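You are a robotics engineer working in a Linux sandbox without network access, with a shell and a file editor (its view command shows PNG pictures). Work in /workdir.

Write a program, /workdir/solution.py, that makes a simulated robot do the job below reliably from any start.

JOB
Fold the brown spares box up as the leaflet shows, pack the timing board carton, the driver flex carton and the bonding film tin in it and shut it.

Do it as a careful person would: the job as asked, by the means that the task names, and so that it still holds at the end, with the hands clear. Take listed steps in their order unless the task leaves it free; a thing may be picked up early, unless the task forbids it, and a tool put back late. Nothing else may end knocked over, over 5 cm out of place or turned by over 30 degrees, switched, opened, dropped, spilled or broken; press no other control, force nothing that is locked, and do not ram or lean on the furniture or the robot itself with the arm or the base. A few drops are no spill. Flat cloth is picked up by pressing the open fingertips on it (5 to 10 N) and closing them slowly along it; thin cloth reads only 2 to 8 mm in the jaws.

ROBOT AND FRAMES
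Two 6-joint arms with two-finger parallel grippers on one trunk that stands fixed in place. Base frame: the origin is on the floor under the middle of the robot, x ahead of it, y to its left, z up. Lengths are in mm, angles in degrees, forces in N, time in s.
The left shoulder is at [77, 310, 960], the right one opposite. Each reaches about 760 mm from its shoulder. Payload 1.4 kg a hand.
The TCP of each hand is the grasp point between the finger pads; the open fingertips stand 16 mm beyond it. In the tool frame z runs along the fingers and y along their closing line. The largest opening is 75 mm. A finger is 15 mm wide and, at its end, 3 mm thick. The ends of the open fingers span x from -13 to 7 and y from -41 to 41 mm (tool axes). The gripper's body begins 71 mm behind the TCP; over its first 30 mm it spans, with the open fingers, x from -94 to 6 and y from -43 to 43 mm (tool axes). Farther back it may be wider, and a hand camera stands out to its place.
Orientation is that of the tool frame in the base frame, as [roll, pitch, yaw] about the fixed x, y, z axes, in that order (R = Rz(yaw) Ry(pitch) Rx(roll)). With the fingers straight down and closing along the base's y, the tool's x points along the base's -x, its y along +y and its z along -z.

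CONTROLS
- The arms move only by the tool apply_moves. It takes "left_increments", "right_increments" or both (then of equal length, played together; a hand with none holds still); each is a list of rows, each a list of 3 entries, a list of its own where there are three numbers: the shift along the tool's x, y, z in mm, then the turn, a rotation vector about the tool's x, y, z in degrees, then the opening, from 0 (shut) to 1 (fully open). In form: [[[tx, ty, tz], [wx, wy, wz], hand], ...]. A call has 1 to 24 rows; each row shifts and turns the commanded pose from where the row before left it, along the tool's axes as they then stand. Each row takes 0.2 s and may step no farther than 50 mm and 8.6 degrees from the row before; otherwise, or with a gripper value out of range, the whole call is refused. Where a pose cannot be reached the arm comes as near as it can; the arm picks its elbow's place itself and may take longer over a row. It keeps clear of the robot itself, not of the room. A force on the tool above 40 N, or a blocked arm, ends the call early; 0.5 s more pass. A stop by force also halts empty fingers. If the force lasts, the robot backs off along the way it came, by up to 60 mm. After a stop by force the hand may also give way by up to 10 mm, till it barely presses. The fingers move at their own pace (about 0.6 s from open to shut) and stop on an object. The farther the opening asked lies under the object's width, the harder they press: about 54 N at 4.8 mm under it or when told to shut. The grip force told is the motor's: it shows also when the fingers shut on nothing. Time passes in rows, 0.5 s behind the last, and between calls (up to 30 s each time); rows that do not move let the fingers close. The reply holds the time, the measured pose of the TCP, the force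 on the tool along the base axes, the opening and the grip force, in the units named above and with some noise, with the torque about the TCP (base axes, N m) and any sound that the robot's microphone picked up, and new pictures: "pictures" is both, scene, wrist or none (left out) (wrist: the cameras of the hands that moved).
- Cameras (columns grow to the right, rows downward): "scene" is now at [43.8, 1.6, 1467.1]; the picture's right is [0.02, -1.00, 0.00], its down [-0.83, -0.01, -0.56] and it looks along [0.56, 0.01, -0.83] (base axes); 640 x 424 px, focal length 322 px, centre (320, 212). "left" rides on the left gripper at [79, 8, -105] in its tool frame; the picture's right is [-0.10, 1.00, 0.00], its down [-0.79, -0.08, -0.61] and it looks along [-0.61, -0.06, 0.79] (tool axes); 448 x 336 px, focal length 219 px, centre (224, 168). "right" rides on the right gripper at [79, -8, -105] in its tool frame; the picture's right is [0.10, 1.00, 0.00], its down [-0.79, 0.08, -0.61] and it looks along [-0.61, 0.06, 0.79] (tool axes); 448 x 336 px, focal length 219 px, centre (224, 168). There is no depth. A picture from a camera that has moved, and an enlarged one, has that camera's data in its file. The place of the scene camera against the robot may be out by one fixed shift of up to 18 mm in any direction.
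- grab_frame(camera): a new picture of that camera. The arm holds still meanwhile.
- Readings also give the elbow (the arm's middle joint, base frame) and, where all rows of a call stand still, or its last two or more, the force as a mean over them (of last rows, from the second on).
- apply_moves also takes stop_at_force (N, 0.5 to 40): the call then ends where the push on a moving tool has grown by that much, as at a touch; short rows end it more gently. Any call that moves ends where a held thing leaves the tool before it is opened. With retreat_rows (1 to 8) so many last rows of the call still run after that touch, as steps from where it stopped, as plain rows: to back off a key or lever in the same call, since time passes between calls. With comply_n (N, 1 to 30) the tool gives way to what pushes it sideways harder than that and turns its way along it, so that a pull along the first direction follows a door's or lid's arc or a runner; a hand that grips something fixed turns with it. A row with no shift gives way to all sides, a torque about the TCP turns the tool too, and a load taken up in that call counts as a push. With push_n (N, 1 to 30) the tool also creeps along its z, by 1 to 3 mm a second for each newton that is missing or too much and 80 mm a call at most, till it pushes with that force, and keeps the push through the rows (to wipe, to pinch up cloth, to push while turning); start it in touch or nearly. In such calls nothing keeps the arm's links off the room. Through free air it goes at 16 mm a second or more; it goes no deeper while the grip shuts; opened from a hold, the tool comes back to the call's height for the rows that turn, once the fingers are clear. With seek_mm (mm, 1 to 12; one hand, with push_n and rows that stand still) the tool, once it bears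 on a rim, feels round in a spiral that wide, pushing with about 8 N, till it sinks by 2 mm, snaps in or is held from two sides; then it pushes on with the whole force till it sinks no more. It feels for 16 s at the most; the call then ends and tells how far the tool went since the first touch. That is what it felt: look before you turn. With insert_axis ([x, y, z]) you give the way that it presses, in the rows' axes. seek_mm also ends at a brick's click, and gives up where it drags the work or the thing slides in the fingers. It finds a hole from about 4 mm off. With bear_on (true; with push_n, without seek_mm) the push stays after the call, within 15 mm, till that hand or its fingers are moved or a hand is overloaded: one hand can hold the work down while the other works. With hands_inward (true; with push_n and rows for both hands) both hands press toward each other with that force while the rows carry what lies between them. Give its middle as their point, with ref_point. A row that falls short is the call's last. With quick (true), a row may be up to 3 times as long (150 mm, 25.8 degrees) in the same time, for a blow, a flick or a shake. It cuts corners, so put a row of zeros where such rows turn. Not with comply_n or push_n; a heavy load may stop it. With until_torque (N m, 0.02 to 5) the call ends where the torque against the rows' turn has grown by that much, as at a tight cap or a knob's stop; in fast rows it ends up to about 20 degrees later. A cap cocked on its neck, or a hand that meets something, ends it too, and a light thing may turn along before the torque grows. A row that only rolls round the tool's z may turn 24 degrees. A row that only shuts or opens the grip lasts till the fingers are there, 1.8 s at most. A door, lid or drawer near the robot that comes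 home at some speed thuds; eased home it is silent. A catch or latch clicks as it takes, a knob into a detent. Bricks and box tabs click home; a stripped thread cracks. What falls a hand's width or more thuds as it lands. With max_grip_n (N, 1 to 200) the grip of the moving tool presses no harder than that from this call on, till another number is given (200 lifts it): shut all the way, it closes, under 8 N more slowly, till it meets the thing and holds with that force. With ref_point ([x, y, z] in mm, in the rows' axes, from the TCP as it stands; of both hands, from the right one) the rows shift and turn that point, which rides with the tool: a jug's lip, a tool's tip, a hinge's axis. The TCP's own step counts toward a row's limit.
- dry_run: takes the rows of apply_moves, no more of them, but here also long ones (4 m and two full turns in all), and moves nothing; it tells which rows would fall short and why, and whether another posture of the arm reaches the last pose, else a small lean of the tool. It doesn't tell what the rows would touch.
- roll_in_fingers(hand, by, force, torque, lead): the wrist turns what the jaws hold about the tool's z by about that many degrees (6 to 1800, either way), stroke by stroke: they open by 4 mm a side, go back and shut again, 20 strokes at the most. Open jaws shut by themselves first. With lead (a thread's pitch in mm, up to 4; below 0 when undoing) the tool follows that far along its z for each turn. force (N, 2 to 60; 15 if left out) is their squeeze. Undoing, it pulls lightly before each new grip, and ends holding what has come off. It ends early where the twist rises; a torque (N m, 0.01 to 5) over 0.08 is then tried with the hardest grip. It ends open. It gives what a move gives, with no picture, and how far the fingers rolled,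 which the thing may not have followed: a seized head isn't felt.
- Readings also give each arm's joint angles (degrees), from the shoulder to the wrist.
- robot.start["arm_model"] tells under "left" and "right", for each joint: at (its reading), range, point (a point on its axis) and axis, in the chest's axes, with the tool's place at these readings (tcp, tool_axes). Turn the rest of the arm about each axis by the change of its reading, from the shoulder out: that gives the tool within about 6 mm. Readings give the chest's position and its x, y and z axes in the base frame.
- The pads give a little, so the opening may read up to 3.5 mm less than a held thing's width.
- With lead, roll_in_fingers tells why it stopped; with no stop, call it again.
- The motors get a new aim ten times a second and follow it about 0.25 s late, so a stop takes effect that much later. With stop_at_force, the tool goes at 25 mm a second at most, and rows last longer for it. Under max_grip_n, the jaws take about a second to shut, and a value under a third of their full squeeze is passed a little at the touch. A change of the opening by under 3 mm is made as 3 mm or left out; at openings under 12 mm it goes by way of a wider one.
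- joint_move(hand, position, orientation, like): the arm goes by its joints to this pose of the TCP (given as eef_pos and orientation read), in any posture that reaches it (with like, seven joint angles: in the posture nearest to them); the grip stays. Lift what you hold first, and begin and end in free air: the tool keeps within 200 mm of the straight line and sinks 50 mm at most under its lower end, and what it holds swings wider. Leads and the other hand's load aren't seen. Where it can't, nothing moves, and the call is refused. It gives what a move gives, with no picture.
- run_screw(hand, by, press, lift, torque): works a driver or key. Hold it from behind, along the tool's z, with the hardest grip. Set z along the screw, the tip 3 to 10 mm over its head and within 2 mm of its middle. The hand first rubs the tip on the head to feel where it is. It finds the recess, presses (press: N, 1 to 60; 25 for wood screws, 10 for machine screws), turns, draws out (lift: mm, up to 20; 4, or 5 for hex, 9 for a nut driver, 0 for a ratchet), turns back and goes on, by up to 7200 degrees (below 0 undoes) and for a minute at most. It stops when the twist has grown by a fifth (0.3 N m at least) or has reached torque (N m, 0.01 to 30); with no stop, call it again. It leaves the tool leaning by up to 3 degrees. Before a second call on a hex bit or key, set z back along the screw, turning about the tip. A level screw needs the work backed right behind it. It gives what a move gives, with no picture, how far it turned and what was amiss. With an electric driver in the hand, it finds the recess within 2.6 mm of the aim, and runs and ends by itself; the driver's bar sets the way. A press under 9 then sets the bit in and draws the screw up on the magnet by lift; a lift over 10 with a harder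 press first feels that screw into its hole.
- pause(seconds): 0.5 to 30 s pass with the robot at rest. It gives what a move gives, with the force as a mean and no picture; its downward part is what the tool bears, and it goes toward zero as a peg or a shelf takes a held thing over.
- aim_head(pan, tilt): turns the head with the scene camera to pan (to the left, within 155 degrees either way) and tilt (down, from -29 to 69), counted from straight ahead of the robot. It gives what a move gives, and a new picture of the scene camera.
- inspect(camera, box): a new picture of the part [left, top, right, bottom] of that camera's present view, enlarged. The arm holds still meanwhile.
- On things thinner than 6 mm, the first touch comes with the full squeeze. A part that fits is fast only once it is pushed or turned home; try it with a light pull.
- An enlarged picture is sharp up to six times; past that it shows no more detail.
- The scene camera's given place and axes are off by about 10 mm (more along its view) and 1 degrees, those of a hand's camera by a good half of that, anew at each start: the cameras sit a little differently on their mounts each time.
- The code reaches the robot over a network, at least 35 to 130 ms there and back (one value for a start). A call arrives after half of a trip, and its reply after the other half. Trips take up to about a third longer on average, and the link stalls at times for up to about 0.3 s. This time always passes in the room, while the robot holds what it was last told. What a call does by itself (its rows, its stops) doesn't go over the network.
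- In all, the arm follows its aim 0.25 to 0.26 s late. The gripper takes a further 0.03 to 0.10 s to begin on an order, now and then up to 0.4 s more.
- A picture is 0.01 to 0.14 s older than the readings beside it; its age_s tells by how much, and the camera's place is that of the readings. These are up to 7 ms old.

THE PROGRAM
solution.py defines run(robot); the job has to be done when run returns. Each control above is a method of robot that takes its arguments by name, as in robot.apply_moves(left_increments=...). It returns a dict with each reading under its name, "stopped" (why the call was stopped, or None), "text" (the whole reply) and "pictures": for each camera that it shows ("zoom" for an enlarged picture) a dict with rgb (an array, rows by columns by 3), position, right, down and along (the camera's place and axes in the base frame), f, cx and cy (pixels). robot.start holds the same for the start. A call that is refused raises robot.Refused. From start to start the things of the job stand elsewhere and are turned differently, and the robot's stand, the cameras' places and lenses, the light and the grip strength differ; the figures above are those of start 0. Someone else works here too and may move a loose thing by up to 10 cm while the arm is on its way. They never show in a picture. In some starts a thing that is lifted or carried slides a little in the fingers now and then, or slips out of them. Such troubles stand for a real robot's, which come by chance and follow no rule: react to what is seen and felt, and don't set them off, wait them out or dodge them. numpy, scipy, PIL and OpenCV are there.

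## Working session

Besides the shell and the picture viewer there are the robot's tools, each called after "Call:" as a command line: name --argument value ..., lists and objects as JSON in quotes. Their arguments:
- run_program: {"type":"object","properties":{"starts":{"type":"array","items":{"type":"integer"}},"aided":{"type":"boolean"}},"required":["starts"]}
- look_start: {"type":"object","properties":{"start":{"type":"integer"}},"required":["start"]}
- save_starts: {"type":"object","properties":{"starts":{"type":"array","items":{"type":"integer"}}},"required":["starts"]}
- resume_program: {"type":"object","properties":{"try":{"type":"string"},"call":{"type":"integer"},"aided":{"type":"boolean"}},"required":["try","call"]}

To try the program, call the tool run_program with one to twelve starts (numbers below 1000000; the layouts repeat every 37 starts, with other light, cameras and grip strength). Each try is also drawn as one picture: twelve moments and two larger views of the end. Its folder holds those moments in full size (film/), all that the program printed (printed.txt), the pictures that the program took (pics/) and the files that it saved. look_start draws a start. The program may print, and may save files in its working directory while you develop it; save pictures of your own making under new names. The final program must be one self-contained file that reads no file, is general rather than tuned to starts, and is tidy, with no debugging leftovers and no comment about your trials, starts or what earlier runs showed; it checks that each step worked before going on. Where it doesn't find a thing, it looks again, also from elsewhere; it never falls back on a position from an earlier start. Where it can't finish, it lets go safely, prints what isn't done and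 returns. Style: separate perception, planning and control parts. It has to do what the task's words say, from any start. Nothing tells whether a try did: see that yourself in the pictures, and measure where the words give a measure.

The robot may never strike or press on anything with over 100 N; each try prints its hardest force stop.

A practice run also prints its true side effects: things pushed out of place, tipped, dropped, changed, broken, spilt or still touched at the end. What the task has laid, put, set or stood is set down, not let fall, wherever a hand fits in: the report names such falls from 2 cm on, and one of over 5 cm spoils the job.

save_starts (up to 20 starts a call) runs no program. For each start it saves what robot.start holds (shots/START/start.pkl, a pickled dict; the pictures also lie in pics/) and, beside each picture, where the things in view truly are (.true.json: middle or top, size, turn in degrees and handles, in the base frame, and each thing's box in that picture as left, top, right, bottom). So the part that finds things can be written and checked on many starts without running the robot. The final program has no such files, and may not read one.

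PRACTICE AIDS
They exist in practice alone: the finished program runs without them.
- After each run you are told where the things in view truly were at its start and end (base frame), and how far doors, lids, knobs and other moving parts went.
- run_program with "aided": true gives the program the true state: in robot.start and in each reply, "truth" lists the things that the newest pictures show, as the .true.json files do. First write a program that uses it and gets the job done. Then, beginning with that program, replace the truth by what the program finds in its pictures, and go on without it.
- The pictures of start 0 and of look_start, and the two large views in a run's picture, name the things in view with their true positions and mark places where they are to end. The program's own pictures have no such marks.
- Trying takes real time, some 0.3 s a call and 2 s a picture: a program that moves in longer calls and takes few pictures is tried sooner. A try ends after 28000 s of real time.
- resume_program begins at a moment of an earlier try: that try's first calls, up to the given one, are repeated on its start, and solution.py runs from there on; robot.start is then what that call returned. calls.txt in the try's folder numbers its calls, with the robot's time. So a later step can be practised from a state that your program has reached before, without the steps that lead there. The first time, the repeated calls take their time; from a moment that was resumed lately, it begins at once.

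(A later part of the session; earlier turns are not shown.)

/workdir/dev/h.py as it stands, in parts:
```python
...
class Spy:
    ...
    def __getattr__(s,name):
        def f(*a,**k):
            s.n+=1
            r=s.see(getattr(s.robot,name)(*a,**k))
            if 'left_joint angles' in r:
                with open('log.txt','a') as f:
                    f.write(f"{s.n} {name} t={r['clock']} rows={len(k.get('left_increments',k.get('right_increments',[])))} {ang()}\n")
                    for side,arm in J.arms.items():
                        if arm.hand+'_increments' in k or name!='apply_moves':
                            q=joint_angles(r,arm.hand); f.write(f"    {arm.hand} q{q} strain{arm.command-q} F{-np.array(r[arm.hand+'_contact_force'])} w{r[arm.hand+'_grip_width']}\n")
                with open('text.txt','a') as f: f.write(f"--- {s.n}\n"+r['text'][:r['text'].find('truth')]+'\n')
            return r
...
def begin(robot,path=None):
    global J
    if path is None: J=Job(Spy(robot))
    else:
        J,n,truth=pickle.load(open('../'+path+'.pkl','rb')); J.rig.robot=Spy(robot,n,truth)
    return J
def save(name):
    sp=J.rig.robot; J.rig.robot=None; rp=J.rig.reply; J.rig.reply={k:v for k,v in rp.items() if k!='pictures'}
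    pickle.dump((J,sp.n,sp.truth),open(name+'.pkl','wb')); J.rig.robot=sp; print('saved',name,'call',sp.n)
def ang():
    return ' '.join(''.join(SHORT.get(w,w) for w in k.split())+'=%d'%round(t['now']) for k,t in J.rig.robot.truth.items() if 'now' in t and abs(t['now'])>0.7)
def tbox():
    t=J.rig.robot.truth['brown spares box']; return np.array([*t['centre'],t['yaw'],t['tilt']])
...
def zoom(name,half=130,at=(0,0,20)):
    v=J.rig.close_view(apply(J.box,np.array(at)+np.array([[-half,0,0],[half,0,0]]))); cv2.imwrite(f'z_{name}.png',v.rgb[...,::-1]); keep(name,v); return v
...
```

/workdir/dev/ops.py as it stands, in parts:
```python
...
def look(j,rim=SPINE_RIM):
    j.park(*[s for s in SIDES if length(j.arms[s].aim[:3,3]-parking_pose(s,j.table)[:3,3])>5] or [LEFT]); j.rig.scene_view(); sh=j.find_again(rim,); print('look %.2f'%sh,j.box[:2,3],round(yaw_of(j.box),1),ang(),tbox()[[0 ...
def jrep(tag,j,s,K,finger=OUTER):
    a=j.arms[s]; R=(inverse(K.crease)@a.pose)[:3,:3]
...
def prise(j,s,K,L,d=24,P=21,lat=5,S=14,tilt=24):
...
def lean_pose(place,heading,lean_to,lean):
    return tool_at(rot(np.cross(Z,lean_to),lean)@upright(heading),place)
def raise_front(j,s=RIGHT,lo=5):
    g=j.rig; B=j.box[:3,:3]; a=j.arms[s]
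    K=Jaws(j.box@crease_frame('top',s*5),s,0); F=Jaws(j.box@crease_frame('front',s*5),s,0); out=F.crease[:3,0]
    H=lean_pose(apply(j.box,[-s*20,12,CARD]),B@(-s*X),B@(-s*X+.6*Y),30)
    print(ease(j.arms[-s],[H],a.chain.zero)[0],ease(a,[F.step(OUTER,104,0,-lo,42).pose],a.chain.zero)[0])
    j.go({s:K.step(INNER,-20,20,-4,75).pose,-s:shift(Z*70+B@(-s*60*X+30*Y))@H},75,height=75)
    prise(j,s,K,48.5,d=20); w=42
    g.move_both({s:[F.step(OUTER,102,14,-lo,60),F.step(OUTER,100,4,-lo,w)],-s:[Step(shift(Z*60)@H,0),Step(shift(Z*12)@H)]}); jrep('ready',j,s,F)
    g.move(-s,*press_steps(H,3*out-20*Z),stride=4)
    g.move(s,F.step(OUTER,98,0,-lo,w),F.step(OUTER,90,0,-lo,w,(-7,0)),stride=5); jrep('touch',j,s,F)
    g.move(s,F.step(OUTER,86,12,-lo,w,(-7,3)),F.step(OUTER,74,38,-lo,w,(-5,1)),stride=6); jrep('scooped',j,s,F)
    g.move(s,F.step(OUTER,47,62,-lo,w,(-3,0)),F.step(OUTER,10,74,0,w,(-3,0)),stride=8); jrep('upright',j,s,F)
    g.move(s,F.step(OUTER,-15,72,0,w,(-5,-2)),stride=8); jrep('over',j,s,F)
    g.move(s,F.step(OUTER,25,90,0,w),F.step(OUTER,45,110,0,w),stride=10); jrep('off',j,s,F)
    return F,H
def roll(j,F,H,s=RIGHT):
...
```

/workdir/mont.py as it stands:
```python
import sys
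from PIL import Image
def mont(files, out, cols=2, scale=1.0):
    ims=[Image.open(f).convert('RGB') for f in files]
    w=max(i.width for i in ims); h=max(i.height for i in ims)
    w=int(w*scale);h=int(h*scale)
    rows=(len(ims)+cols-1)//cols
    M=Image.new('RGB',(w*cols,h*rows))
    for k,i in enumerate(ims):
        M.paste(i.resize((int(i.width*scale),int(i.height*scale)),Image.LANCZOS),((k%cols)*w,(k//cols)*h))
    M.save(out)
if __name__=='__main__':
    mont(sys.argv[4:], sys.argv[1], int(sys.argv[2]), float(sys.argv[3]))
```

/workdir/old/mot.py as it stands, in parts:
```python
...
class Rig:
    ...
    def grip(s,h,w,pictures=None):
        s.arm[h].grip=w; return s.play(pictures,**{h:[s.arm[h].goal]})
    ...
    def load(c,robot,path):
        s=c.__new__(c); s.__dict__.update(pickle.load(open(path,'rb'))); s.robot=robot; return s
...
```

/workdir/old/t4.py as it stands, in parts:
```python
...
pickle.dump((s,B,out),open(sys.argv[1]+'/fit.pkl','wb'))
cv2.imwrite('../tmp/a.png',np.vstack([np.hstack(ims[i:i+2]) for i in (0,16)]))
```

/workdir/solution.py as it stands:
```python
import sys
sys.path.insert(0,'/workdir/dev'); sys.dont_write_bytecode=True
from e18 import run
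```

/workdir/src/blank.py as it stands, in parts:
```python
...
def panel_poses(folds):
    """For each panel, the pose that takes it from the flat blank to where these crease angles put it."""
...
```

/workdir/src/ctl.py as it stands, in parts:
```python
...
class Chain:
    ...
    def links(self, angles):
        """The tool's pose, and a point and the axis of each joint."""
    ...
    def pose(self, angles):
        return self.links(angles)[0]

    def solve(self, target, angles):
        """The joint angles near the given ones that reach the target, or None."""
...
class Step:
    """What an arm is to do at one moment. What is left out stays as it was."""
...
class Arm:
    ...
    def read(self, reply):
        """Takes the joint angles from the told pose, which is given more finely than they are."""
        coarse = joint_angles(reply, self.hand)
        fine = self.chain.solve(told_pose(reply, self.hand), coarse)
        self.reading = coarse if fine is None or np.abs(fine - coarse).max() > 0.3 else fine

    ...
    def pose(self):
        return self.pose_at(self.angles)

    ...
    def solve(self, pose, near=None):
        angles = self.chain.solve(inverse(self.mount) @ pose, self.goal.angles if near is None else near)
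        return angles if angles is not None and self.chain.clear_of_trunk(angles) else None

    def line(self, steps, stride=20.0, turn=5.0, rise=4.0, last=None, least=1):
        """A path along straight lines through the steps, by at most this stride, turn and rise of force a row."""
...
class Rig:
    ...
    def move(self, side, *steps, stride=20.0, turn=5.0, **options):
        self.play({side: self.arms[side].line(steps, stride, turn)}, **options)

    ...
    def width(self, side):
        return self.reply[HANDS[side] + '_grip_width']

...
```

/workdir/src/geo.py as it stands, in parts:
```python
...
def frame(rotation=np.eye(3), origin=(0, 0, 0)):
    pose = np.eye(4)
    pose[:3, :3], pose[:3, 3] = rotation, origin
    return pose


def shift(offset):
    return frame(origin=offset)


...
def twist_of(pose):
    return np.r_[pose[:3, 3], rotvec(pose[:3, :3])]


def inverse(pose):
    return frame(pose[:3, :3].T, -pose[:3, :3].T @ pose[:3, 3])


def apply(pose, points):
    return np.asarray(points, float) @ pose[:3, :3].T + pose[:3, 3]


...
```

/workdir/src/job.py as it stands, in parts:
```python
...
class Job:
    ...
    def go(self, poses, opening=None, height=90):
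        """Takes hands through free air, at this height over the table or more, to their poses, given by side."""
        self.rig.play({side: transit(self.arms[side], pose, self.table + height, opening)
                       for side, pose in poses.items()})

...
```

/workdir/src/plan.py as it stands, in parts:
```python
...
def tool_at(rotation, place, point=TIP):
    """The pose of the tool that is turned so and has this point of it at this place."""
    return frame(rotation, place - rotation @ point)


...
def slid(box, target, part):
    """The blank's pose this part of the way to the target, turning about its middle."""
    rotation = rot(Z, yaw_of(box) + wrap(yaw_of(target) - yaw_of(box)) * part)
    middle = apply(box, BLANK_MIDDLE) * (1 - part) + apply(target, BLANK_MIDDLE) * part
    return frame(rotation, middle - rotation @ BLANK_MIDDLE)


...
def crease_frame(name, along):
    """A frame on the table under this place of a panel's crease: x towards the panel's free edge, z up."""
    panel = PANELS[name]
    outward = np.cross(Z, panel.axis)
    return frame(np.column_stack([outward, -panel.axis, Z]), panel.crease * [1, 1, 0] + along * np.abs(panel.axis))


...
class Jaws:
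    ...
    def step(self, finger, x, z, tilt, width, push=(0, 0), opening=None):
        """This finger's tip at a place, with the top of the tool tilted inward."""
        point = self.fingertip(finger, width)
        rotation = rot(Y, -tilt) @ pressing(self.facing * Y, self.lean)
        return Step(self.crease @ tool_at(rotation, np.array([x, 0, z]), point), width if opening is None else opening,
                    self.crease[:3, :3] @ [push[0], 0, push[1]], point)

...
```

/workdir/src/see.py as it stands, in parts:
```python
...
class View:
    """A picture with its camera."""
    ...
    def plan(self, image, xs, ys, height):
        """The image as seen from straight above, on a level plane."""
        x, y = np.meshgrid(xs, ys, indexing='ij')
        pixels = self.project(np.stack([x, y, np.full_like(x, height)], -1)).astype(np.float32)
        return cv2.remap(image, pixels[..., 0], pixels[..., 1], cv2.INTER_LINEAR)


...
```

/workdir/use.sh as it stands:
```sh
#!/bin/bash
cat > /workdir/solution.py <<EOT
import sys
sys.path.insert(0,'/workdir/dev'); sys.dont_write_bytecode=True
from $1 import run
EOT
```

```bash
cd /workdir && grep -n -i "reach\|meet" runs/039_start12/text.txt | cut -c1-500; cut -c1-150 runs/039_start12/log.txt | tail -16; python3 mont.py tmp/a.png 2 1 $(ls runs/039_start12/film/* | tail -2); ls runs/039_start12/film
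```

```text
219:right hand out of reach, approached as far as the arm can: row 4 (row 4: the arm would meet the other arm; short by 10.0 mm and 2.0 degrees)
    right q[ 64.5  44.3  94.6  36.9  91.9 -23.7] strain[-0.6 -0.9  0.3 -0.7  0.2 -0.2] F[-0.1 -0.3 -0.1] w74.7
144 apply_moves t=290.6 rows=1 Lfear=83 Lside=69 Rfear=83 Rside=70 Lbear=71 Rbear=77
    right q[ 63.9  44.2  94.7  37.5  91.6 -24.2] strain[-0.6 -0.9 -0.6  0.1 -0.5 -0.5] F[ 0.8 -0.   1.4] w74.7
145 apply_moves t=291.4 rows=1 Lfear=83 Lside=69 Rfear=83 Rside=70 Lbear=71 Rbear=77
    right q[ 64.2  44.2  94.2  37.4  91.5 -24.2] strain[ 0.2 -1.1 -0.2 -0.6 -0.4 -0.5] F[ 0.2 -0.7  0.2] w74.7
146 apply_moves t=293.4 rows=7 Lfear=83 Lside=69 Rfear=83 Rside=70 Lbear=71 Rbear=77
    right q[ 64.6  44.7  94.8  35.6  91.  -24.2] strain[-0.1  2.8  1.6 -0.5 -5.2 -0.1] F[ -1.4  -0.1 -10.5] w75.0
147 apply_moves t=294.9 rows=1 top=1 Lfear=82 Lside=69 Rfear=83 Rside=70 Lbear=71 Rbear=77
    right q[ 63.9  45.2  94.   36.3  90.7 -24.6] strain[-0.6  3.7  1.6 -1.1 -4.8 -0.4] F[  2.3   1.  -11.4] w66.6
148 apply_moves t=296.1 rows=3 top=1 Lfear=82 Lside=69 Rfear=83 Rside=70 Lbear=71 Rbear=77
    right q[ 63.6  45.7  93.4  37.   90.4 -24.9] strain[-2.1  6.   1.9 -5.1 -2.6 -1.9] F[  7.1  -0.1 -22. ] w65.1
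149 apply_moves t=297.5 rows=5 top=13 inner=13 Lfear=96 Lside=71 Rfear=83 Rside=70 Lbear=71 Rbear=77
    right q[ 56.5  52.9  78.5  53.8  75.2 -33. ] strain[-5.2 12.3 -9.1 -3.5 -1.1 -9.1] F[  7.5   2.9 -23. ] w63.6
150 joint_move t=298.9 rows=0 f=1 top=-1 Lfear=83 Lside=69 Rfear=83 Rside=70 Lbear=71 Rbear=77
    left q[ 20.5  52.2  65.4  71.4  60.3 -76. ] strain[ 0.1  0.6  0.5 -0.1 -0.6 -0.6] F[-0.5 -0.4  0.9] w74.7
    right q[ 56.7  52.5  78.2  55.2  74.7 -32.7] strain[-0.2  0.5  0.3 -1.4  0.5 -0.3] F[ 0.7 -0.9  0.1] w51.9
00_175s.png
01_186s.png
02_197s.png
03_208s.png
04_220s.png
05_232s.png
06_232s.png
07_247s.png
08_260s.png
09_279s.png
10_295s.png
11_299s.png
```

View /workdir/tmp/a.png

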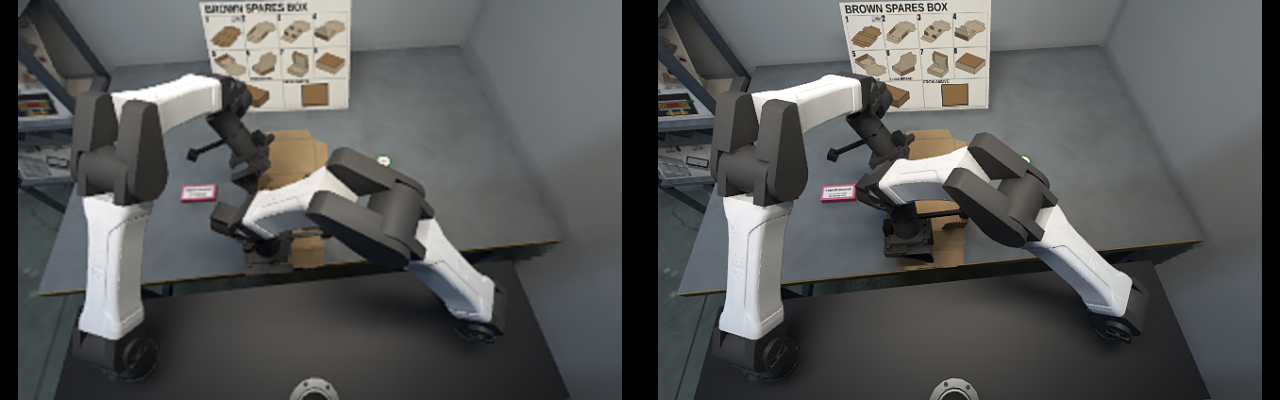

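```bash
cd /workdir && cat > dev/e19.py <<'EOF'
from ops import *
import re
def run(robot):
    j=begin(robot,'038_start12/ears'); g=j.rig; rng=np.random.default_rng(1); out=[]
    L,R=j.arms[LEFT],j.arms[RIGHT]
    for hd,lt,ln,pl in ((180,90,30,(400,40,880)),(90,60,25,(420,30,880)),(135,0,0,(380,20,880)),(225,120,20,(380,30,880))):
        H=lean_pose(np.array(pl,float),rot(Z,hd)@X,rot(Z,lt)@X,ln)
        j.go({LEFT:H},0 if hd!=135 else 75)
        n=0
        while n<40:
            T=lean_pose(np.array(pl)+[rng.uniform(-110,110),rng.uniform(-20,20),rng.uniform(-50,50)],rot(Z,rng.uniform(150,330))@X,rot(Z,rng.uniform(0,360))@X,rng.uniform(0,30))
            poses=[shift([0,-y,0])@T for y in np.linspace(345,0,24)]
            qs=[];q=R.command
            for p in poses:
                q=R.chain.solve(p,q)
                if q is None: break
                qs.append(q)
            if len(qs)<16: continue
            poses=[R.chain.pose(R.command)]+poses[:len(qs)]
            tw=[twist_of(inverse(a)@b) for a,b in zip(poses,poses[1:])]
            r=g.robot.robot.dry_run(right_increments=[[t[:3].tolist(),t[3:].tolist(),1.0] for t in tw]); g.robot.n+=1
            out.append((L.command.copy(),L.reading.copy(),qs,r['text'])); n+=1
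    pickle.dump((out,L.chain,R.chain),open('probe.pkl','wb')); print(out[0][3][:600]); print(out[1][3][:600])
EOF
./use.sh e19
```

```text
(no output)
```

Call:
resume_program --try "038_start12" --call 139

```text
start 12: the program ran to its end; ended at 319 s after 164 calls; force stops 0; side effects: none; picture: runs/040_start12/film.png
truly, at the start (base frame, mm): brown spares box middle [407.0, 56.0, 741.0], turned -94.0 degrees; timing board carton middle [461.0, 271.0, 749.0], turned -92.0 degrees; brown spares box inside top [408.0, 56.0, 743.0], turned -94.0 degrees; driver flex carton middle [341.0, -255.0, 749.0], turned -70.0 degrees; bonding film tin middle [511.0, -257.0, 749.0], turned -98.0 degrees; brown spares box front wall middle [315.0, 63.0, 741.0], turned to -0.0 degrees (shut 90.0, open 0.0); brown spares box wall top middle [289.0, 65.0, 741.0], turned to -0.0 degrees (shut 90.0, open 0.0); brown spares box inner wall middle [264.0, 66.0, 741.0], turned to 0.0 degrees (shut 90.0, open 0.0); brown spares box left front ear middle [321.0, 172.0, 741.0], turned to -0.0 degrees (shut 90.0, open 0.0); brown spares box left side middle [415.0, 165.0, 741.0], turned to 0.0 degrees (shut 90.0, open 0.0); brown spares box right front ear middle [304.0, -46.0, 741.0], turned to -0.0 degrees (shut 90.0, open 0.0); brown spares box right side middle [398.0, -53.0, 741.0], turned to 0.0 degrees (shut 90.0, open 0.0); brown spares box back wall middle [498.0, 49.0, 741.0], turned to -0.0 degrees (shut 90.0, open 0.0); brown spares box left back ear middle [506.0, 158.0, 741.0], turned to 0.0 degrees (shut 90.0, open 0.0); brown spares box right back ear middle [489.0, -60.0, 741.0], turned to 0.0 degrees (shut 90.0, open 0.0); brown spares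 box lid middle [584.0, 43.0, 741.0], turned to 0.0 degrees (shut 90.0, open 0.0)
truly, at the end (base frame, mm): brown spares box middle [392.0, 27.0, 741.0], turned -92.0 degrees; timing board carton middle [461.0, 271.0, 749.0], turned -92.0 degrees; brown spares box inside top [394.0, 27.0, 743.0], turned -92.0 degrees; driver flex carton middle [341.0, -255.0, 749.0], turned -70.0 degrees; bonding film tin middle [511.0, -257.0, 749.0], turned -98.0 degrees; brown spares box left front ear middle [325.0, 98.0, 773.0], turned to 82.6 degrees (shut 90.0, open 0.0); brown spares box right front ear middle [320.0, -38.0, 772.0], turned to 82.8 degrees (shut 90.0, open 0.0); brown spares box left side middle [396.0, 122.0, 763.0], turned to 69.4 degrees (shut 90.0, open 0.0); brown spares box front wall middle [300.0, 31.0, 742.0], turned to 0.1 degrees (shut 90.0, open 0.0); brown spares box right side middle [388.0, -67.0, 763.0], turned to 69.9 degrees (shut 90.0, open 0.0); brown spares box left back ear middle [469.0, 96.0, 771.0], turned to 71.0 degrees (shut 90.0, open 0.0); brown spares box wall top middle [275.0, 32.0, 742.0], turned to -0.1 degrees (shut 90.0, open 0.0); brown spares box right back ear middle [461.0, -46.0, 771.0], turned to 77.0 degrees (shut 90.0, open 0.0); brown spares box inner wall middle [249.0, 33.0, 742.0], turned to -0.0 degrees (shut 90.0, open 0.0); brown spares box back wall middle [484.0, 24.0, 742.0], turned to 0.0 degrees (shut 90.0, open 0.0); brown spares box lid middle [570.0, 20.0, 742.0], turned to -0.0 degrees (shut 90.0, open 0.0)
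truly, parts that move: brown spares box front wall turns from 90 (shut) to 0 (open) degrees: -0 at the start, -0 to 0.1 on the way, 0.1 at the end; brown spares box wall top turns from 90 (shut) to 0 (open) degrees: -0 at the start, -0.1 to -0 on the way, -0.1 at the end; brown spares box inner wall turns from 90 (shut) to 0 (open) degrees: 0 at the start, 0 to 0 on the way, -0 at the end; brown spares box left front ear turns from 90 (shut) to 0 (open) degrees: -0 at the start, -0 to 82.6 on the way, 82.6 at the end; brown spares box left side turns from 90 (shut) to 0 (open) degrees: 0 at the start, 0 to 69.4 on the way, 69.4 at the end; brown spares box right front ear turns from 90 (shut) to 0 (open) degrees: -0 at the start, -0 to 82.8 on the way, 82.8 at the end; brown spares box right side turns from 90 (shut) to 0 (open) degrees: 0 at the start, 0 to 69.9 on the way, 69.9 at the end; brown spares box back wall turns from 90 (shut) to 0 (open) degrees: -0 at the start, -0 to -0 on the way, 0 at the end
every row is in reach
right hand would fall short: row 17 (row 17: the arm would meet the other arm; short by 16.0 mm and 0.0 degrees; no clear posture reaches the last pose from here; it does with the tool turned by [15.0, 2.0, -2.0] degrees about the base axes)
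```

```bash
cd /workdir && cat > dev/t12.py <<'EOF'
from h import *
import re
out,CL,CR=pickle.load(open('../runs/040_start12/probe.pkl','rb'))
def skel(ch,q):
    pose,pts,ax=ch.links(q); return pose,pts
def segd(a,b,c,d):
    t=np.linspace(0,1,25)[:,None]; P=a+(b-a)*t; Q=c+(d-c)*t
    return np.linalg.norm(P[:,None]-Q[None],axis=2).min()
def parts(ch,q):
    pose,p=skel(ch,q); T=lambda v:apply(pose,v)
    return {'fore':(p[2],p[3]),'w1':(p[3],p[4]),'w2':(p[4],p[5]),'body':(p[5],T([-44,0,-85])),'fing':(T([-20,0,-70]),T([0,0,10])),'cam':(T([79,0,-105]),T([0,0,-120]))}
data=[]
for qc,qr,qs,text in out:
    m=re.search(r'row (\d+) \(row \d+: ([^;]*); short by ([\d.]+) mm',text)
    if m and 'other arm' in m.group(2):
        k=int(m.group(1))-1
        if k<1: continue
        data.append((qc,qs[k-1],qs[k],float(m.group(3))))
    elif not m: data.append((qc,qs[-1],None,0))
print(len(data))
pose,p=skel(CR,out[0][2][0]); print(apply(inverse(pose),p))
rows=[]
for qc,qa,qb,sh in data:
    A=parts(CL,qc); B=parts(CR,qa)
    D={(a,b):segd(*A[a],*B[b]) for a in A for b in B}
    o=sorted(D,key=D.get)[:3]; rows.append((qb is not None,D[o[0]],sh,[(k,round(D[k])) for k in o]))
for r in sorted(rows,key=lambda r:(r[0],r[1]))[::3]: print(r[0],r[2],r[3])
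EOF
cd dev && python3 t12.py
```

```text
160
[[ 381.4 -158.7  -11.9]
 [ 367.2 -143.   -52.2]
 [ 204.8  -45.8 -236.3]
 [ -38.8   19.5 -237.5]
 [ -82.2   10.2 -166.3]
 [ -44.    -0.  -131. ]]
False 0 [(('cam', 'body'), 1), (('cam', 'w2'), 3), (('cam', 'cam'), 43)]
False 0 [(('cam', 'cam'), 1), (('fing', 'fing'), 39), (('w2', 'w1'), 40)]
False 0 [(('fing', 'fing'), 2), (('fing', 'body'), 9), (('cam', 'w2'), 27)]
False 0 [(('w2', 'w1'), 3), (('w2', 'w2'), 4), (('w1', 'w1'), 19)]
False 0 [(('fore', 'fore'), 4), (('cam', 'body'), 7), (('cam', 'w2'), 24)]
False 0 [(('fing', 'fing'), 4), (('fing', 'body'), 10), (('w2', 'w1'), 21)]
False 0 [(('w1', 'w1'), 5), (('w2', 'w1'), 10), (('w1', 'fore'), 30)]
False 0 [(('w2', 'w1'), 6), (('w2', 'w2'), 6), (('w1', 'w1'), 7)]
False 0 [(('fing', 'cam'), 7), (('body', 'cam'), 22), (('fore', 'fore'), 32)]
False 0 [(('body', 'cam'), 7), (('fing', 'cam'), 25), (('w2', 'cam'), 38)]
False 0 [(('w1', 'fore'), 7), (('fing', 'fing'), 8), (('body', 'cam'), 11)]
False 0 [(('fore', 'w1'), 8), (('fore', 'fore'), 10), (('w1', 'w1'), 13)]
False 0 [(('cam', 'body'), 9), (('cam', 'w2'), 35), (('cam', 'fing'), 41)]
False 0 [(('fore', 'fore'), 10), (('fore', 'w1'), 10), (('w1', 'fore'), 20)]
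False 0 [(('cam', 'cam'), 10), (('fing', 'fing'), 20), (('cam', 'body'), 25)]
False 0 [(('w1', 'fore'), 11), (('fore', 'fore'), 11), (('cam', 'cam'), 12)]
False 0 [(('w1', 'w1'), 12), (('w1', 'w2'), 13), (('cam', 'cam'), 20)]
False 0 [(('cam', 'body'), 12), (('cam', 'w2'), 16), (('cam', 'cam'), 25)]
False 0 [(('cam', 'body'), 14), (('cam', 'w2'), 40), (('cam', 'fing'), 44)]
False 0 [(('w1', 'w1'), 15), (('w1', 'w2'), 15), (('body', 'body'), 21)]
False 0 [(('w2', 'body'), 15), (('w1', 'body'), 21), (('w1', 'w2'), 24)]
False 0 [(('fing', 'fing'), 17), (('cam', 'cam'), 24), (('cam', 'fing'), 27)]
False 0 [(('w1', 'w1'), 18), (('w2', 'w1'), 18), (('w1', 'w2'), 22)]
False 0 [(('fing', 'fing'), 20), (('w2', 'w1'), 23), (('w2', 'w2'), 23)]
False 0 [(('fing', 'fing'), 22), (('cam', 'fing'), 23), (('fore', 'w1'), 25)]
False 0 [(('fing', 'body'), 23), (('cam', 'cam'), 23), (('fing', 'w2'), 31)]
False 0 [(('fore', 'fore'), 23), (('fore', 'w1'), 23), (('fing', 'fing'), 60)]
False 0 [(('body', 'body'), 24), (('fing', 'fing'), 26), (('w1', 'w1'), 30)]
False 0 [(('w2', 'cam'), 25), (('body', 'cam'), 25), (('fing', 'fing'), 29)]
False 0 [(('fore', 'w1'), 25), (('fore', 'fore'), 28), (('fing', 'fing'), 45)]
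False 0 [(('w1', 'w1'), 28), (('w1', 'w2'), 28), (('body', 'body'), 40)]
False 0 [(('cam', 'cam'), 30), (('fing', 'fing'), 31), (('fing', 'cam'), 39)]
False 0 [(('fing', 'fing'), 32), (('body', 'fing'), 32), (('w1', 'w2'), 57)]
False 0 [(('fing', 'fing'), 35), (('cam', 'cam'), 51), (('fing', 'cam'), 74)]
False 0 [(('cam', 'cam'), 36), (('cam', 'body'), 57), (('cam', 'w2'), 59)]
False 0 [(('cam', 'w2'), 39), (('fore', 'w1'), 39), (('fore', 'fore'), 40)]
False 0 [(('w1', 'body'), 41), (('w2', 'body'), 41), (('w1', 'w2'), 41)]
False 0 [(('cam', 'cam'), 42), (('fing', 'fing'), 48), (('w1', 'w2'), 92)]
False 0 [(('fore', 'w1'), 46), (('fore', 'fore'), 51), (('fore', 'w2'), 76)]
False 0 [(('cam', 'cam'), 50), (('cam', 'body'), 52), (('cam', 'w2'), 59)]
False 0 [(('fing', 'body'), 51), (('w1', 'w1'), 53), (('w1', 'w2'), 53)]
False 0 [(('w2', 'w1'), 55), (('w2', 'w2'), 56), (('w1', 'w1'), 57)]
False 0 [(('cam', 'fing'), 56), (('cam', 'body'), 59), (('fing', 'fing'), 65)]
False 0 [(('cam', 'body'), 57), (('cam', 'w2'), 64), (('cam', 'fing'), 70)]
False 0 [(('fing', 'fing'), 61), (('w1', 'w1'), 67), (('w1', 'w2'), 67)]
False 0 [(('fore', 'w1'), 63), (('fore', 'w2'), 63), (('fing', 'fing'), 69)]
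False 0 [(('fing', 'fing'), 69), (('fore', 'w1'), 86), (('fore', 'w2'), 86)]
False 0 [(('fing', 'fing'), 83), (('cam', 'cam'), 121), (('fing', 'body'), 126)]
False 0 [(('fing', 'fing'), 90), (('fing', 'cam'), 99), (('cam', 'cam'), 101)]
False 0 [(('fing', 'cam'), 92), (('cam', 'cam'), 103), (('body', 'cam'), 115)]
False 0 [(('fing', 'fing'), 102), (('w1', 'w2'), 109), (('w2', 'w2'), 109)]
True 13.0 [(('fing', 'fing'), 42), (('cam', 'cam'), 73), (('body', 'fing'), 93)]
True 6.0 [(('fing', 'fing'), 81), (('fing', 'body'), 85), (('cam', 'w1'), 85)]
True 5.0 [(('w1', 'w2'), 109), (('w2', 'w2'), 109), (('w1', 'body'), 112)]
```

```bash
cd /workdir/dev && python3 - <<'EOF'
from h import *
import re,collections
out,CL,CR=pickle.load(open('../runs/040_start12/probe.pkl','rb'))
c=collections.Counter(re.sub(r'[-\d.]+','#',t)[:230] for *_,t in out)
for k,v in c.most_common(12): print(v,k)
EOF
```

```text
28 every row is in reach
17 right hand would fall short: row #, #, #, #, # (row #: the arm would meet the other arm; short by # mm and # degrees; no clear posture reaches the last pose from here; it does with the tool turned by [#, #, #] degrees about the ba
13 right hand would fall short: row #, #, #, #, #, # (row #: the arm would meet the other arm; short by # mm and # degrees; no clear posture reaches the last pose from here; it does with the tool turned by [#, #, #] degrees about the
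12 right hand would fall short: row #, # (row #: the arm would meet the other arm; short by # mm and # degrees; no clear posture reaches the last pose from here; it does with the tool turned by [#, #, #] degrees about the base axes)
11 right hand would fall short: row #, #, #, # (row #: the arm would meet the other arm; short by # mm and # degrees; no clear posture reaches the last pose from here; it does with the tool turned by [#, #, #] degrees about the base 
9 right hand would fall short: row #, #, # (row #: the arm would meet the other arm; short by # mm and # degrees; no clear posture reaches the last pose from here; it does with the tool turned by [#, #, #] degrees about the base axe
8 right hand would fall short: row #, #, #, #, #, #, #, #, #, #, #, # (row #: the arm would meet the other arm; short by # mm and # degrees; no clear posture reaches the last pose from here)
7 right hand would fall short: row # (row #: the arm would meet the other arm; short by # mm and # degrees; no clear posture reaches the last pose from here; it does with the tool turned by [#, #, #] degrees about the base axes)
5 right hand would fall short: row #, #, #, #, #, #, # (row #: the arm would meet the other arm; short by # mm and # degrees; no clear posture reaches the last pose from here)
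5 right hand would fall short: row #, #, #, #, #, #, # (row #: the arm would meet the other arm; short by # mm and # degrees; no clear posture reaches the last pose from here; it does with the tool turned by [#, #, #] degrees about 
5 right hand would fall short: row #, #, #, #, #, #, #, #, #, # (row #: the arm would meet the other arm; short by # mm and # degrees; no clear posture reaches the last pose from here)
4 right hand would fall short: row #, #, #, #, #, #, #, #, # (row #: the arm would meet the other arm; short by # mm and # degrees; no clear posture reaches the last pose from here)
```

```bash
cd /workdir/dev && python3 - <<'EOF'
s=open('t12.py').read()
s=s.replace(r"r'row (\d+) \(row \d+: ([^;]*); short by ([\d.]+) mm'", r"r'\(row (\d+): ([^;]*); short by ([\d.]+) mm'")
s=s[:s.index('rows=[]')]+'''
# contact configurations: the blocked row less its shortfall
C=[]
for qc,qa,qb,sh in data:
    if qb is None: C.append((qc,qa,False)); continue
    C.append((qc,qa+(qb-qa)*np.clip(1-sh/15,0,1),True))
names=['fore','w1','w2','body','fing','cam']
def model(ch,q,x):
    pose,p,ax=ch.links(q); T=lambda v:apply(pose,v)
    return [(p[2],p[3],x[0]),(p[3],p[4],x[1]),(p[4],p[5],x[2]),(p[5],T([-44,0,-x[6]]),x[3]),(T([-x[7],0,-70]),T([0,0,x[8]]),x[4]),(T([79,0,-105]),T([x[9],0,-120]),x[5]),(T([-44,-x[10],-95]),T([-44,x[10],-95]),x[11])]
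def gap(qc,q,x,who=False):
    A=model(CL,qc,x);B=model(CR,q,x)
    G=np.array([[segd(a[0],a[1],b[0],b[1])-a[2]-b[2] for b in B] for a in A])
    return (G.min(),np.unravel_index(G.argmin(),G.shape)) if who else G.min()
def res(x): return np.array([gap(qc,q,x) if hit else min(gap(qc,q,x),0) for qc,q,hit in C])
x0=np.array([45,50,50,50,25,25,85,20,0,30,10,45.])
f=least_squares(lambda x:np.r_[res(x),(x-x0)/10],x0,loss='soft_l1',f_scale=5,diff_step=1e-2,max_nfev=12); print(f.x)
r=res(f.x); print(np.percentile(r,[0,5,25,50,75,95,100]))
import collections
cc=collections.defaultdict(list)
for qc,q,hit in C:
    if hit: g,w=gap(qc,q,f.x,True); cc[tuple(sorted(map(int,w)))].append(round(g))
for k in sorted(cc): print(k,sorted(cc[k]))
'''
open('t12.py','w').write(s)
EOF
time python3 t12.py
```

```text
160
[[ 381.4 -158.7  -11.9]
 [ 367.2 -143.   -52.2]
 [ 204.8  -45.8 -236.3]
 [ -38.8   19.5 -237.5]
 [ -82.2   10.2 -166.3]
 [ -44.    -0.  -131. ]]
[37.8 49.2 45.1 44.7 15.9 -9.5 96.5 20.9 -3.9 32.2  0.9 42.2]
[-27.  -12.   -3.8   0.    4.9  13.8  31.8]
(0, 1) [-27, -21, -16, -2, 6, 6, 12, 22]
(1, 1) [-14, -13, -12, -12, -10, -9, -9, -9, -9, -9, -9, -9, -8, -7, -7, -7, -6, -6, -6, -6, -5, -4, -4, -4, -4, -3, -3, -3, -3, -2, -2, -2, -2, -2, -2, -1, -1, -1, -1, 0, 0, 0, 0, 1, 1, 1, 1, 1, 1, 2, 2, 2, 3, 3, 3, 4, 4, 4, 5, 5, 6, 7, 7, 7, 7, 7, 9, 9, 9, 10, 10, 10, 10, 11, 11, 11, 11, 12, 13, 13, 13]
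(1, 2) [-13, -10, -8, -8, -6, -5, -1, 0, 0, 2, 2, 4, 6, 14, 17]
(1, 3) [-10, -5, -4, -4, -3, -3, -3, -1, 9, 10, 10, 14, 14, 31, 32]
(1, 5) [-4, 14, 24]
(2, 3) [1]
(2, 5) [0, 16]
(3, 3) [-8, -1, 0, 7]
(3, 5) [-8, -7, 1]
real	0m27.540s
user	0m27.202s
sys	0m0.095s
```

```bash
cd /workdir && cat >> dev/h.py <<'EOF'

def _segd(a,b,c,d):
    t=np.linspace(0,1,12)[:,None]; P=a+(b-a)*t; Q=c+(d-c)*t
    return np.linalg.norm(P[:,None]-Q[None],axis=2).min()
def _caps(ch,q):
    pose,p,ax=ch.links(q); T=lambda v:apply(pose,v)
    return [(p[2],p[3],45),(p[3],p[4],55),(p[4],p[5],50),(p[5],T([-44,0,-96]),47),(T([-21,0,-70]),T([0,0,0]),16),(T([79,0,-105]),T([30,0,-120]),18)]
def gap(ql,qr):
    A=_caps(J.arms[LEFT].chain,ql);B=_caps(J.arms[RIGHT].chain,qr)
    G=np.array([[_segd(a[0],a[1],b[0],b[1])-a[2]-b[2] for b in B] for a in A])
    return round(G.min()),tuple(map(int,np.unravel_index(G.argmin(),G.shape)))
def cgap(): return gap(J.arms[LEFT].command,J.arms[RIGHT].command)
EOF
python3 - <<'EOF'
s=open('/workdir/dev/ops.py').read()
s=s.replace("ang(),tbox()[[0,1,3,4]])\ndef holder","ang(),tbox()[[0,1,3,4]],cgap())\ndef holder")
s=s.replace("crease_frame('top',s*5)","crease_frame('top',s*18)").replace("crease_frame('front',s*5)","crease_frame('front',s*10)")
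s=s.replace("j.go({s:K.step(INNER,-20,20,-4,75).pose,-s:shift(Z*70+B@(-s*60*X+30*Y))@H},75,height=75)\n    prise(j,s,K,48.5,d=20)","j.go({s:K.step(INNER,-15,20,-4,75).pose,-s:shift(Z*70+B@(-s*150*X+30*Y))@H},75,height=75)\n    prise(j,s,K,48.5,d=15,tilt=30)")
open('/workdir/dev/ops.py','w').write(s)
h=open('/workdir/dev/h.py').read()
h=h.replace("""for k,t in J.rig.robot.truth.items() if 'now' in t and abs(t['now'])>0.7)""","""for k,t in J.rig.robot.truth.items() if 'now' in t and abs(t['now'])>0.7 and (full or abs(t['now']-_LAST.get(k,0))>1.5 or 'side' not in k and 'ear' not in k) and not (not full and _LAST.update({k:t['now']})))""").replace("def ang():","_LAST={}\ndef ang(full=False):").replace("{ang()}\\n","{ang(True)}\\n")
open('/workdir/dev/h.py','w').write(h)
EOF
./use.sh e18
```

```text
(no output)
```

Call:
resume_program --try "038_start12" --call 139 --aided true

```text
start 12: the program crashed; ended at 294 s after 8 calls; force stops 0; side effects: spares front is still touched; picture: runs/041_start12/film.png
truly, at the start (base frame, mm): brown spares box middle [407.0, 56.0, 741.0], turned -94.0 degrees; timing board carton middle [461.0, 271.0, 749.0], turned -92.0 degrees; brown spares box inside top [408.0, 56.0, 743.0], turned -94.0 degrees; driver flex carton middle [341.0, -255.0, 749.0], turned -70.0 degrees; bonding film tin middle [511.0, -257.0, 749.0], turned -98.0 degrees; brown spares box front wall middle [315.0, 63.0, 741.0], turned to -0.0 degrees (shut 90.0, open 0.0); brown spares box wall top middle [289.0, 65.0, 741.0], turned to -0.0 degrees (shut 90.0, open 0.0); brown spares box inner wall middle [264.0, 66.0, 741.0], turned to 0.0 degrees (shut 90.0, open 0.0); brown spares box left front ear middle [321.0, 172.0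, 741.0], turned to -0.0 degrees (shut 90.0, open 0.0); brown spares box left side middle [415.0, 165.0, 741.0], turned to 0.0 degrees (shut 90.0, open 0.0); brown spares box right front ear middle [304.0, -46.0, 741.0], turned to -0.0 degrees (shut 90.0, open 0.0); brown spares box right side middle [398.0, -53.0, 741.0], turned to 0.0 degrees (shut 90.0, open 0.0); brown spares box back wall middle [498.0, 49.0, 741.0], turned to -0.0 degrees (shut 90.0, open 0.0); brown spares box left back ear middle [506.0, 158.0, 741.0], turned to 0.0 degrees (shut 90.0, open 0.0); brown spares box right back ear middle [489.0, -60.0, 741.0], turned to 0.0 degrees (shut 90.0, open 0.0); brown spares box lid middle [584.0, 43.0, 741.0], turned to 0.0 degrees (shut 90.0, open 0.0)
truly, at the end (base frame, mm): brown spares box middle [392.0, 27.0, 741.0], turned -92.0 degrees; timing board carton middle [461.0, 271.0, 749.0], turned -92.0 degrees; brown spares box inside top [394.0, 27.0, 743.0], turned -92.0 degrees; bonding film tin middle [511.0, -257.0, 749.0], turned -98.0 degrees; brown spares box inner wall middle [249.0, 33.0, 742.0], turned to 0.0 degrees (shut 90.0, open 0.0); brown spares box wall top middle [275.0, 32.0, 741.0], turned to 0.1 degrees (shut 90.0, open 0.0); brown spares box front wall middle [300.0, 31.0, 741.0], turned to -0.0 degrees (shut 90.0, open 0.0); brown spares box right front ear middle [320.0, -38.0, 772.0], turned to 82.8 degrees (shut 90.0, open 0.0); brown spares box left side middle [396.0, 122.0, 763.0], turned to 69.4 degrees (shut 90.0, open 0.0); brown spares box left front ear middle [325.0, 98.0, 773.0], turned to 82.6 degrees (shut 90.0, open 0.0); brown spares box left back ear middle [469.0, 96.0, 771.0], turned to 71.0 degrees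 (shut 90.0, open 0.0); brown spares box right side middle [388.0, -67.0, 763.0], turned to 69.9 degrees (shut 90.0, open 0.0); brown spares box left lid wing middle [577.0, 119.0, 742.0], turned to 0.2 degrees (shut 90.0, open 0.0); brown spares box back wall middle [484.0, 24.0, 742.0], turned to 0.0 degrees (shut 90.0, open 0.0); brown spares box right back ear middle [461.0, -46.0, 771.0], turned to 77.0 degrees (shut 90.0, open 0.0); brown spares box lid middle [570.0, 20.0, 742.0], turned to -0.0 degrees (shut 90.0, open 0.0)
truly, parts that move: brown spares box front wall turns from 90 (shut) to 0 (open) degrees: -0 at the start, -0 to 0.1 on the way, -0 at the end; brown spares box wall top turns from 90 (shut) to 0 (open) degrees: -0 at the start, -0.1 to 0.1 on the way, 0.1 at the end; brown spares box inner wall turns from 90 (shut) to 0 (open) degrees: 0 at the start, 0 to 0 on the way, 0 at the end; brown spares box left front ear turns from 90 (shut) to 0 (open) degrees: -0 at the start, -0 to 82.6 on the way, 82.6 at the end; brown spares box left side turns from 90 (shut) to 0 (open) degrees: 0 at the start, 0 to 69.4 on the way, 69.4 at the end; brown spares box right front ear turns from 90 (shut) to 0 (open) degrees: -0 at the start, -0 to 82.8 on the way, 82.8 at the end; brown spares box right side turns from 90 (shut) to 0 (open) degrees: 0 at the start, 0 to 69.9 on the way, 69.9 at the end; brown spares box back wall turns from 90 (shut) to 0 (open) degrees: -0 at the start, -0 to -0 on the way, 0 at the end
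36.05925115226687 51.14339533757196
Traceback (most recent call last):
  File "/workdir/dev/e18.py", line 4, in run
    F,H=raise_front(j); zoom('front'); j.F,j.H=F,H; save('front')
        ~~~~~~~~~~~^^^
  File "/workdir/dev/ops.py", line 75, in raise_front
    prise(j,s,K,48.5,d=15,tilt=30); w=42
    ~~~~~^^^^^^^^^^^^^^^^^^^^^^^^^
  File "/workdir/dev/ops.py", line 61, in prise
    g.move(s,K.step(INNER,-d,0,-4,75),K.step(INNER,-d,CARD,-4,75,(0,-14)),stride=4); jrep('down',j,s,K)
    ~~~~~~^^^^^^^^^^^^^^^^^^^^^^^^^^^^^^^^^^^^^^^^^^^^^^^^^^^^^^^^^^^^^^^^^^^^^^^^^
  File "/workdir/src/ctl.py", line 278, in move
    self.play({side: self.arms[side].line(steps, stride, turn)}, **options)
    ~~~~~~~~~^^^^^^^^^^^^^^^^^^^^^^^^^^^^^^^^^^^^^^^^^^^^^^^^^^^^^^^^^^^^^^
  File "/workdir/src/ctl.py", line 275, in play
    raise Trouble('a move was stopped: ' + (reply['stopped'] or 'out of reach'))
geo.Trouble: a move was stopped: out of reach
```

```bash
cd /workdir && grep -n -i "reach\|meet" runs/041_start12/text.txt | cut -c1-500; cut -c1-150 runs/041_start12/log.txt | tail -6; cat runs/039_start12/log.txt | head -3 | cut -c1-150
```

```text
153:right hand out of reach, approached as far as the arm can: row 6 (row 6: the arm would meet the robot's body; short by 4.0 mm and 1.0 degrees)
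    right q[ 64.1  41.6  99.   35.3  91.5 -24. ] strain[ 0.2 -1.   0.3  0.1 -0.4  0.1] F[-0.5 -2.1  0.4] w74.7
146 apply_moves t=293.5 rows=7 Lfear=83 Lside=69 Rfear=83 Rside=70 Lbear=71 Rbear=77
    right q[ 64.4  42.1  99.7  33.5  91.2 -23.9] strain[-0.   2.8  1.4 -0.6 -5.4  0.2] F[-1.1  0.7 -6.7] w74.7
147 joint_move t=294.4 rows=0 Lfear=83 Lside=69 Rfear=83 Rside=70 Lbear=71 Rbear=77
    left q[  9.5  49.6  70.9  74.9  62.5 -88.5] strain[-0.   0.3  0.9 -0.5 -0.6 -0.5] F[-0.   0.5 -1. ] w74.7
    right q[ 64.4  42.   99.6  33.7  91.6 -24. ] strain[ 0.1  0.1  0.1 -0.2 -0.4  0.1] F[-0.1  0.9 -1.2] w74.7
140 apply_moves t=286.3 rows=24 Lfear=83 Lside=69 Rfear=83 Rside=70 Lbear=71 Rbear=77
    left q[ 20.6  52.2  65.3  71.3  60.3 -76.1] strain[ 0.   0.6  0.6  0.  -0.6 -0.5] F[ 1.   0.2 -1.2] w74.7
    right q[ 47.4  30.4  92.9  53.2  91.3 -26.1] strain[ 17.1  13.3   1.4 -14.7   0.8   2.2] F[ 1.2  2.2 -0.3] w74.7
```

```bash
cd /workdir/dev && cat > t13.py <<'EOF'
from h import *
ims=[]
for k in range(20):
    s=pickle.load(open(f'../shots/{k}/start.pkl','rb')); v=View(s['pictures']['scene'])
    xs=np.arange(900,50,-3.0); ys=np.arange(570,-570,-3.0)
    im=v.plan(v.rgb,xs,ys,740.).copy()
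    im=np.clip(im*(110/np.median(im)),0,255).astype(np.uint8)
    for x in (200,400,600,800): cv2.line(im,(0,int((900-x)/3)),(8,int((900-x)/3)),(255,255,0),1)
    cv2.putText(im,str(k),(12,20),0,.6,(255,0,0),2); ims.append(im)
M=np.vstack([np.hstack(ims[i:i+4]) for i in range(0,20,4)]); cv2.imwrite('../tmp/a.png',M[...,::-1]); print(M.shape)
EOF
python3 t13.py
```

```text
(1420, 1520, 3)
```

View /workdir/tmp/a.png

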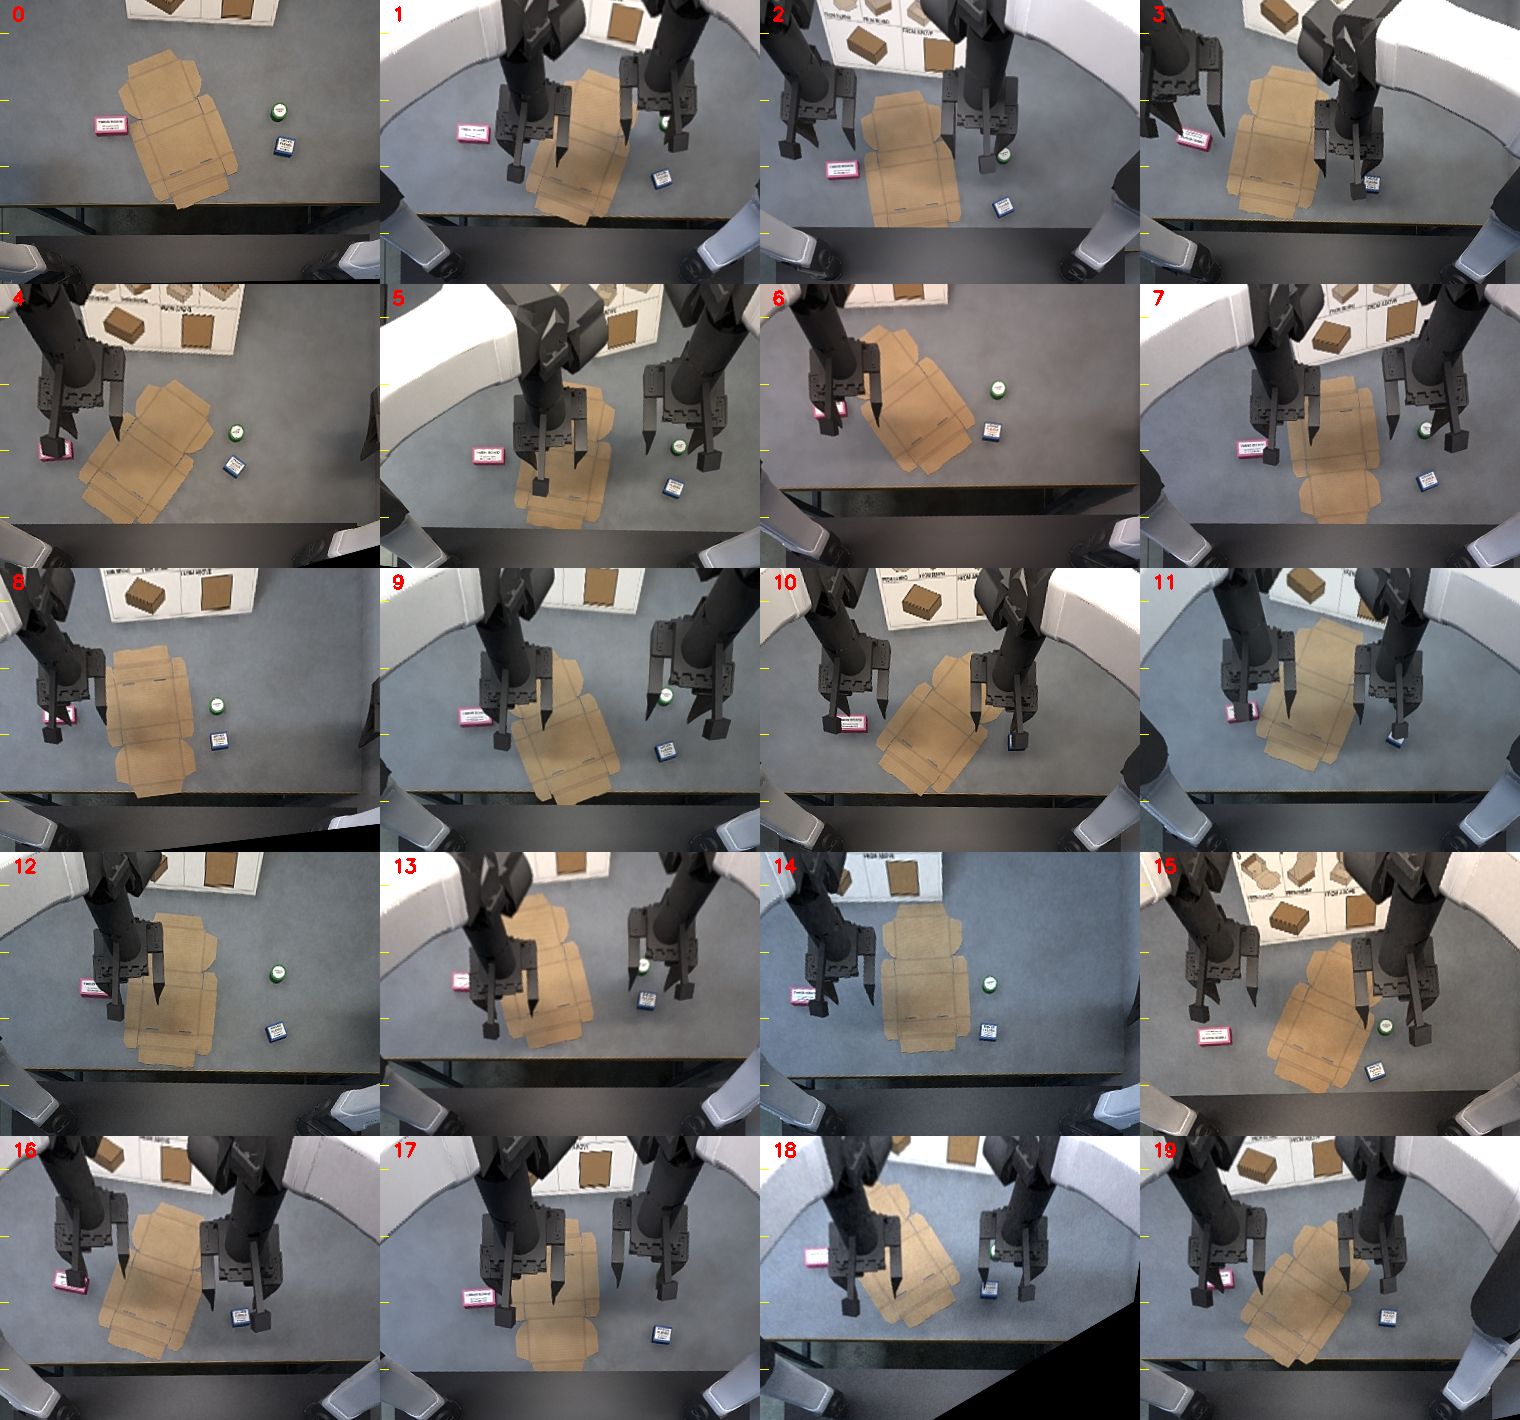

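```bash
cd /workdir && cat >> dev/ops.py <<'EOF'
def slide(j,s,grip,target,opening=40):
    """grip: tool pose in the box frame"""
    g=j.rig; up=shift(-Z*45)
    j.go({s:j.box@grip@up},opening,height=65); g.move(s,Step(j.box@grip,point=TIP),stride=12); g.move(s,Step(opening=0),max_grip_n=25); print('slide w',g.width(s))
    g.move(s,*[Step(slid(j.box,target,p)@grip) for p in np.linspace(0,1,6)[1:]],stride=12,turn=4); j.box=target
    g.move(s,Step(opening=opening),Step(),Step(),Step(j.box@grip@up),stride=12)
def side_grip(side,ts=72,facing=-1):
    flat=tool_at(np.column_stack([facing*Y,np.cross(-side*X,facing*Y),-side*X]),np.array([side*(131.7-22),0,CARD/2]))
    return panel_poses({('side',side):ts})['side',side]@flat
EOF
python3 - <<'EOF'
s=open('/workdir/dev/ops.py').read()
s=s.replace("lo=5):","lo=20):").replace("F.step(OUTER,47,62,-lo,w,(-3,0))","F.step(OUTER,47,62,-8,w,(-3,0))").replace("B@(-s*X),B@(-s*X+.6*Y),30)","B@(-s*X),B@(-s*X+.8*Y),30)")
open('/workdir/dev/ops.py','w').write(s)
EOF
cat > dev/e18.py <<'EOF'
from ops import *
def run(robot):
    j=begin(robot,'038_start12/ears'); g=j.rig
    slide(j,LEFT,side_grip(LEFT),frame(rot(Z,-48),[425,-25,j.table])); look(j); save('B')
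    F,H=raise_front(j); zoom('front'); j.F,j.H=F,H; save('front')
    roll(j,F,H); save('shut'); s=RIGHT
    g.move(s,F.step(0,-3,14,0,40),F.step(0,-3,14,0,40),F.step(0,-3,70,0,40)); look(j,LID_RIM); zoom('tray'); save('tray')
EOF
```

```text
(no output)
```

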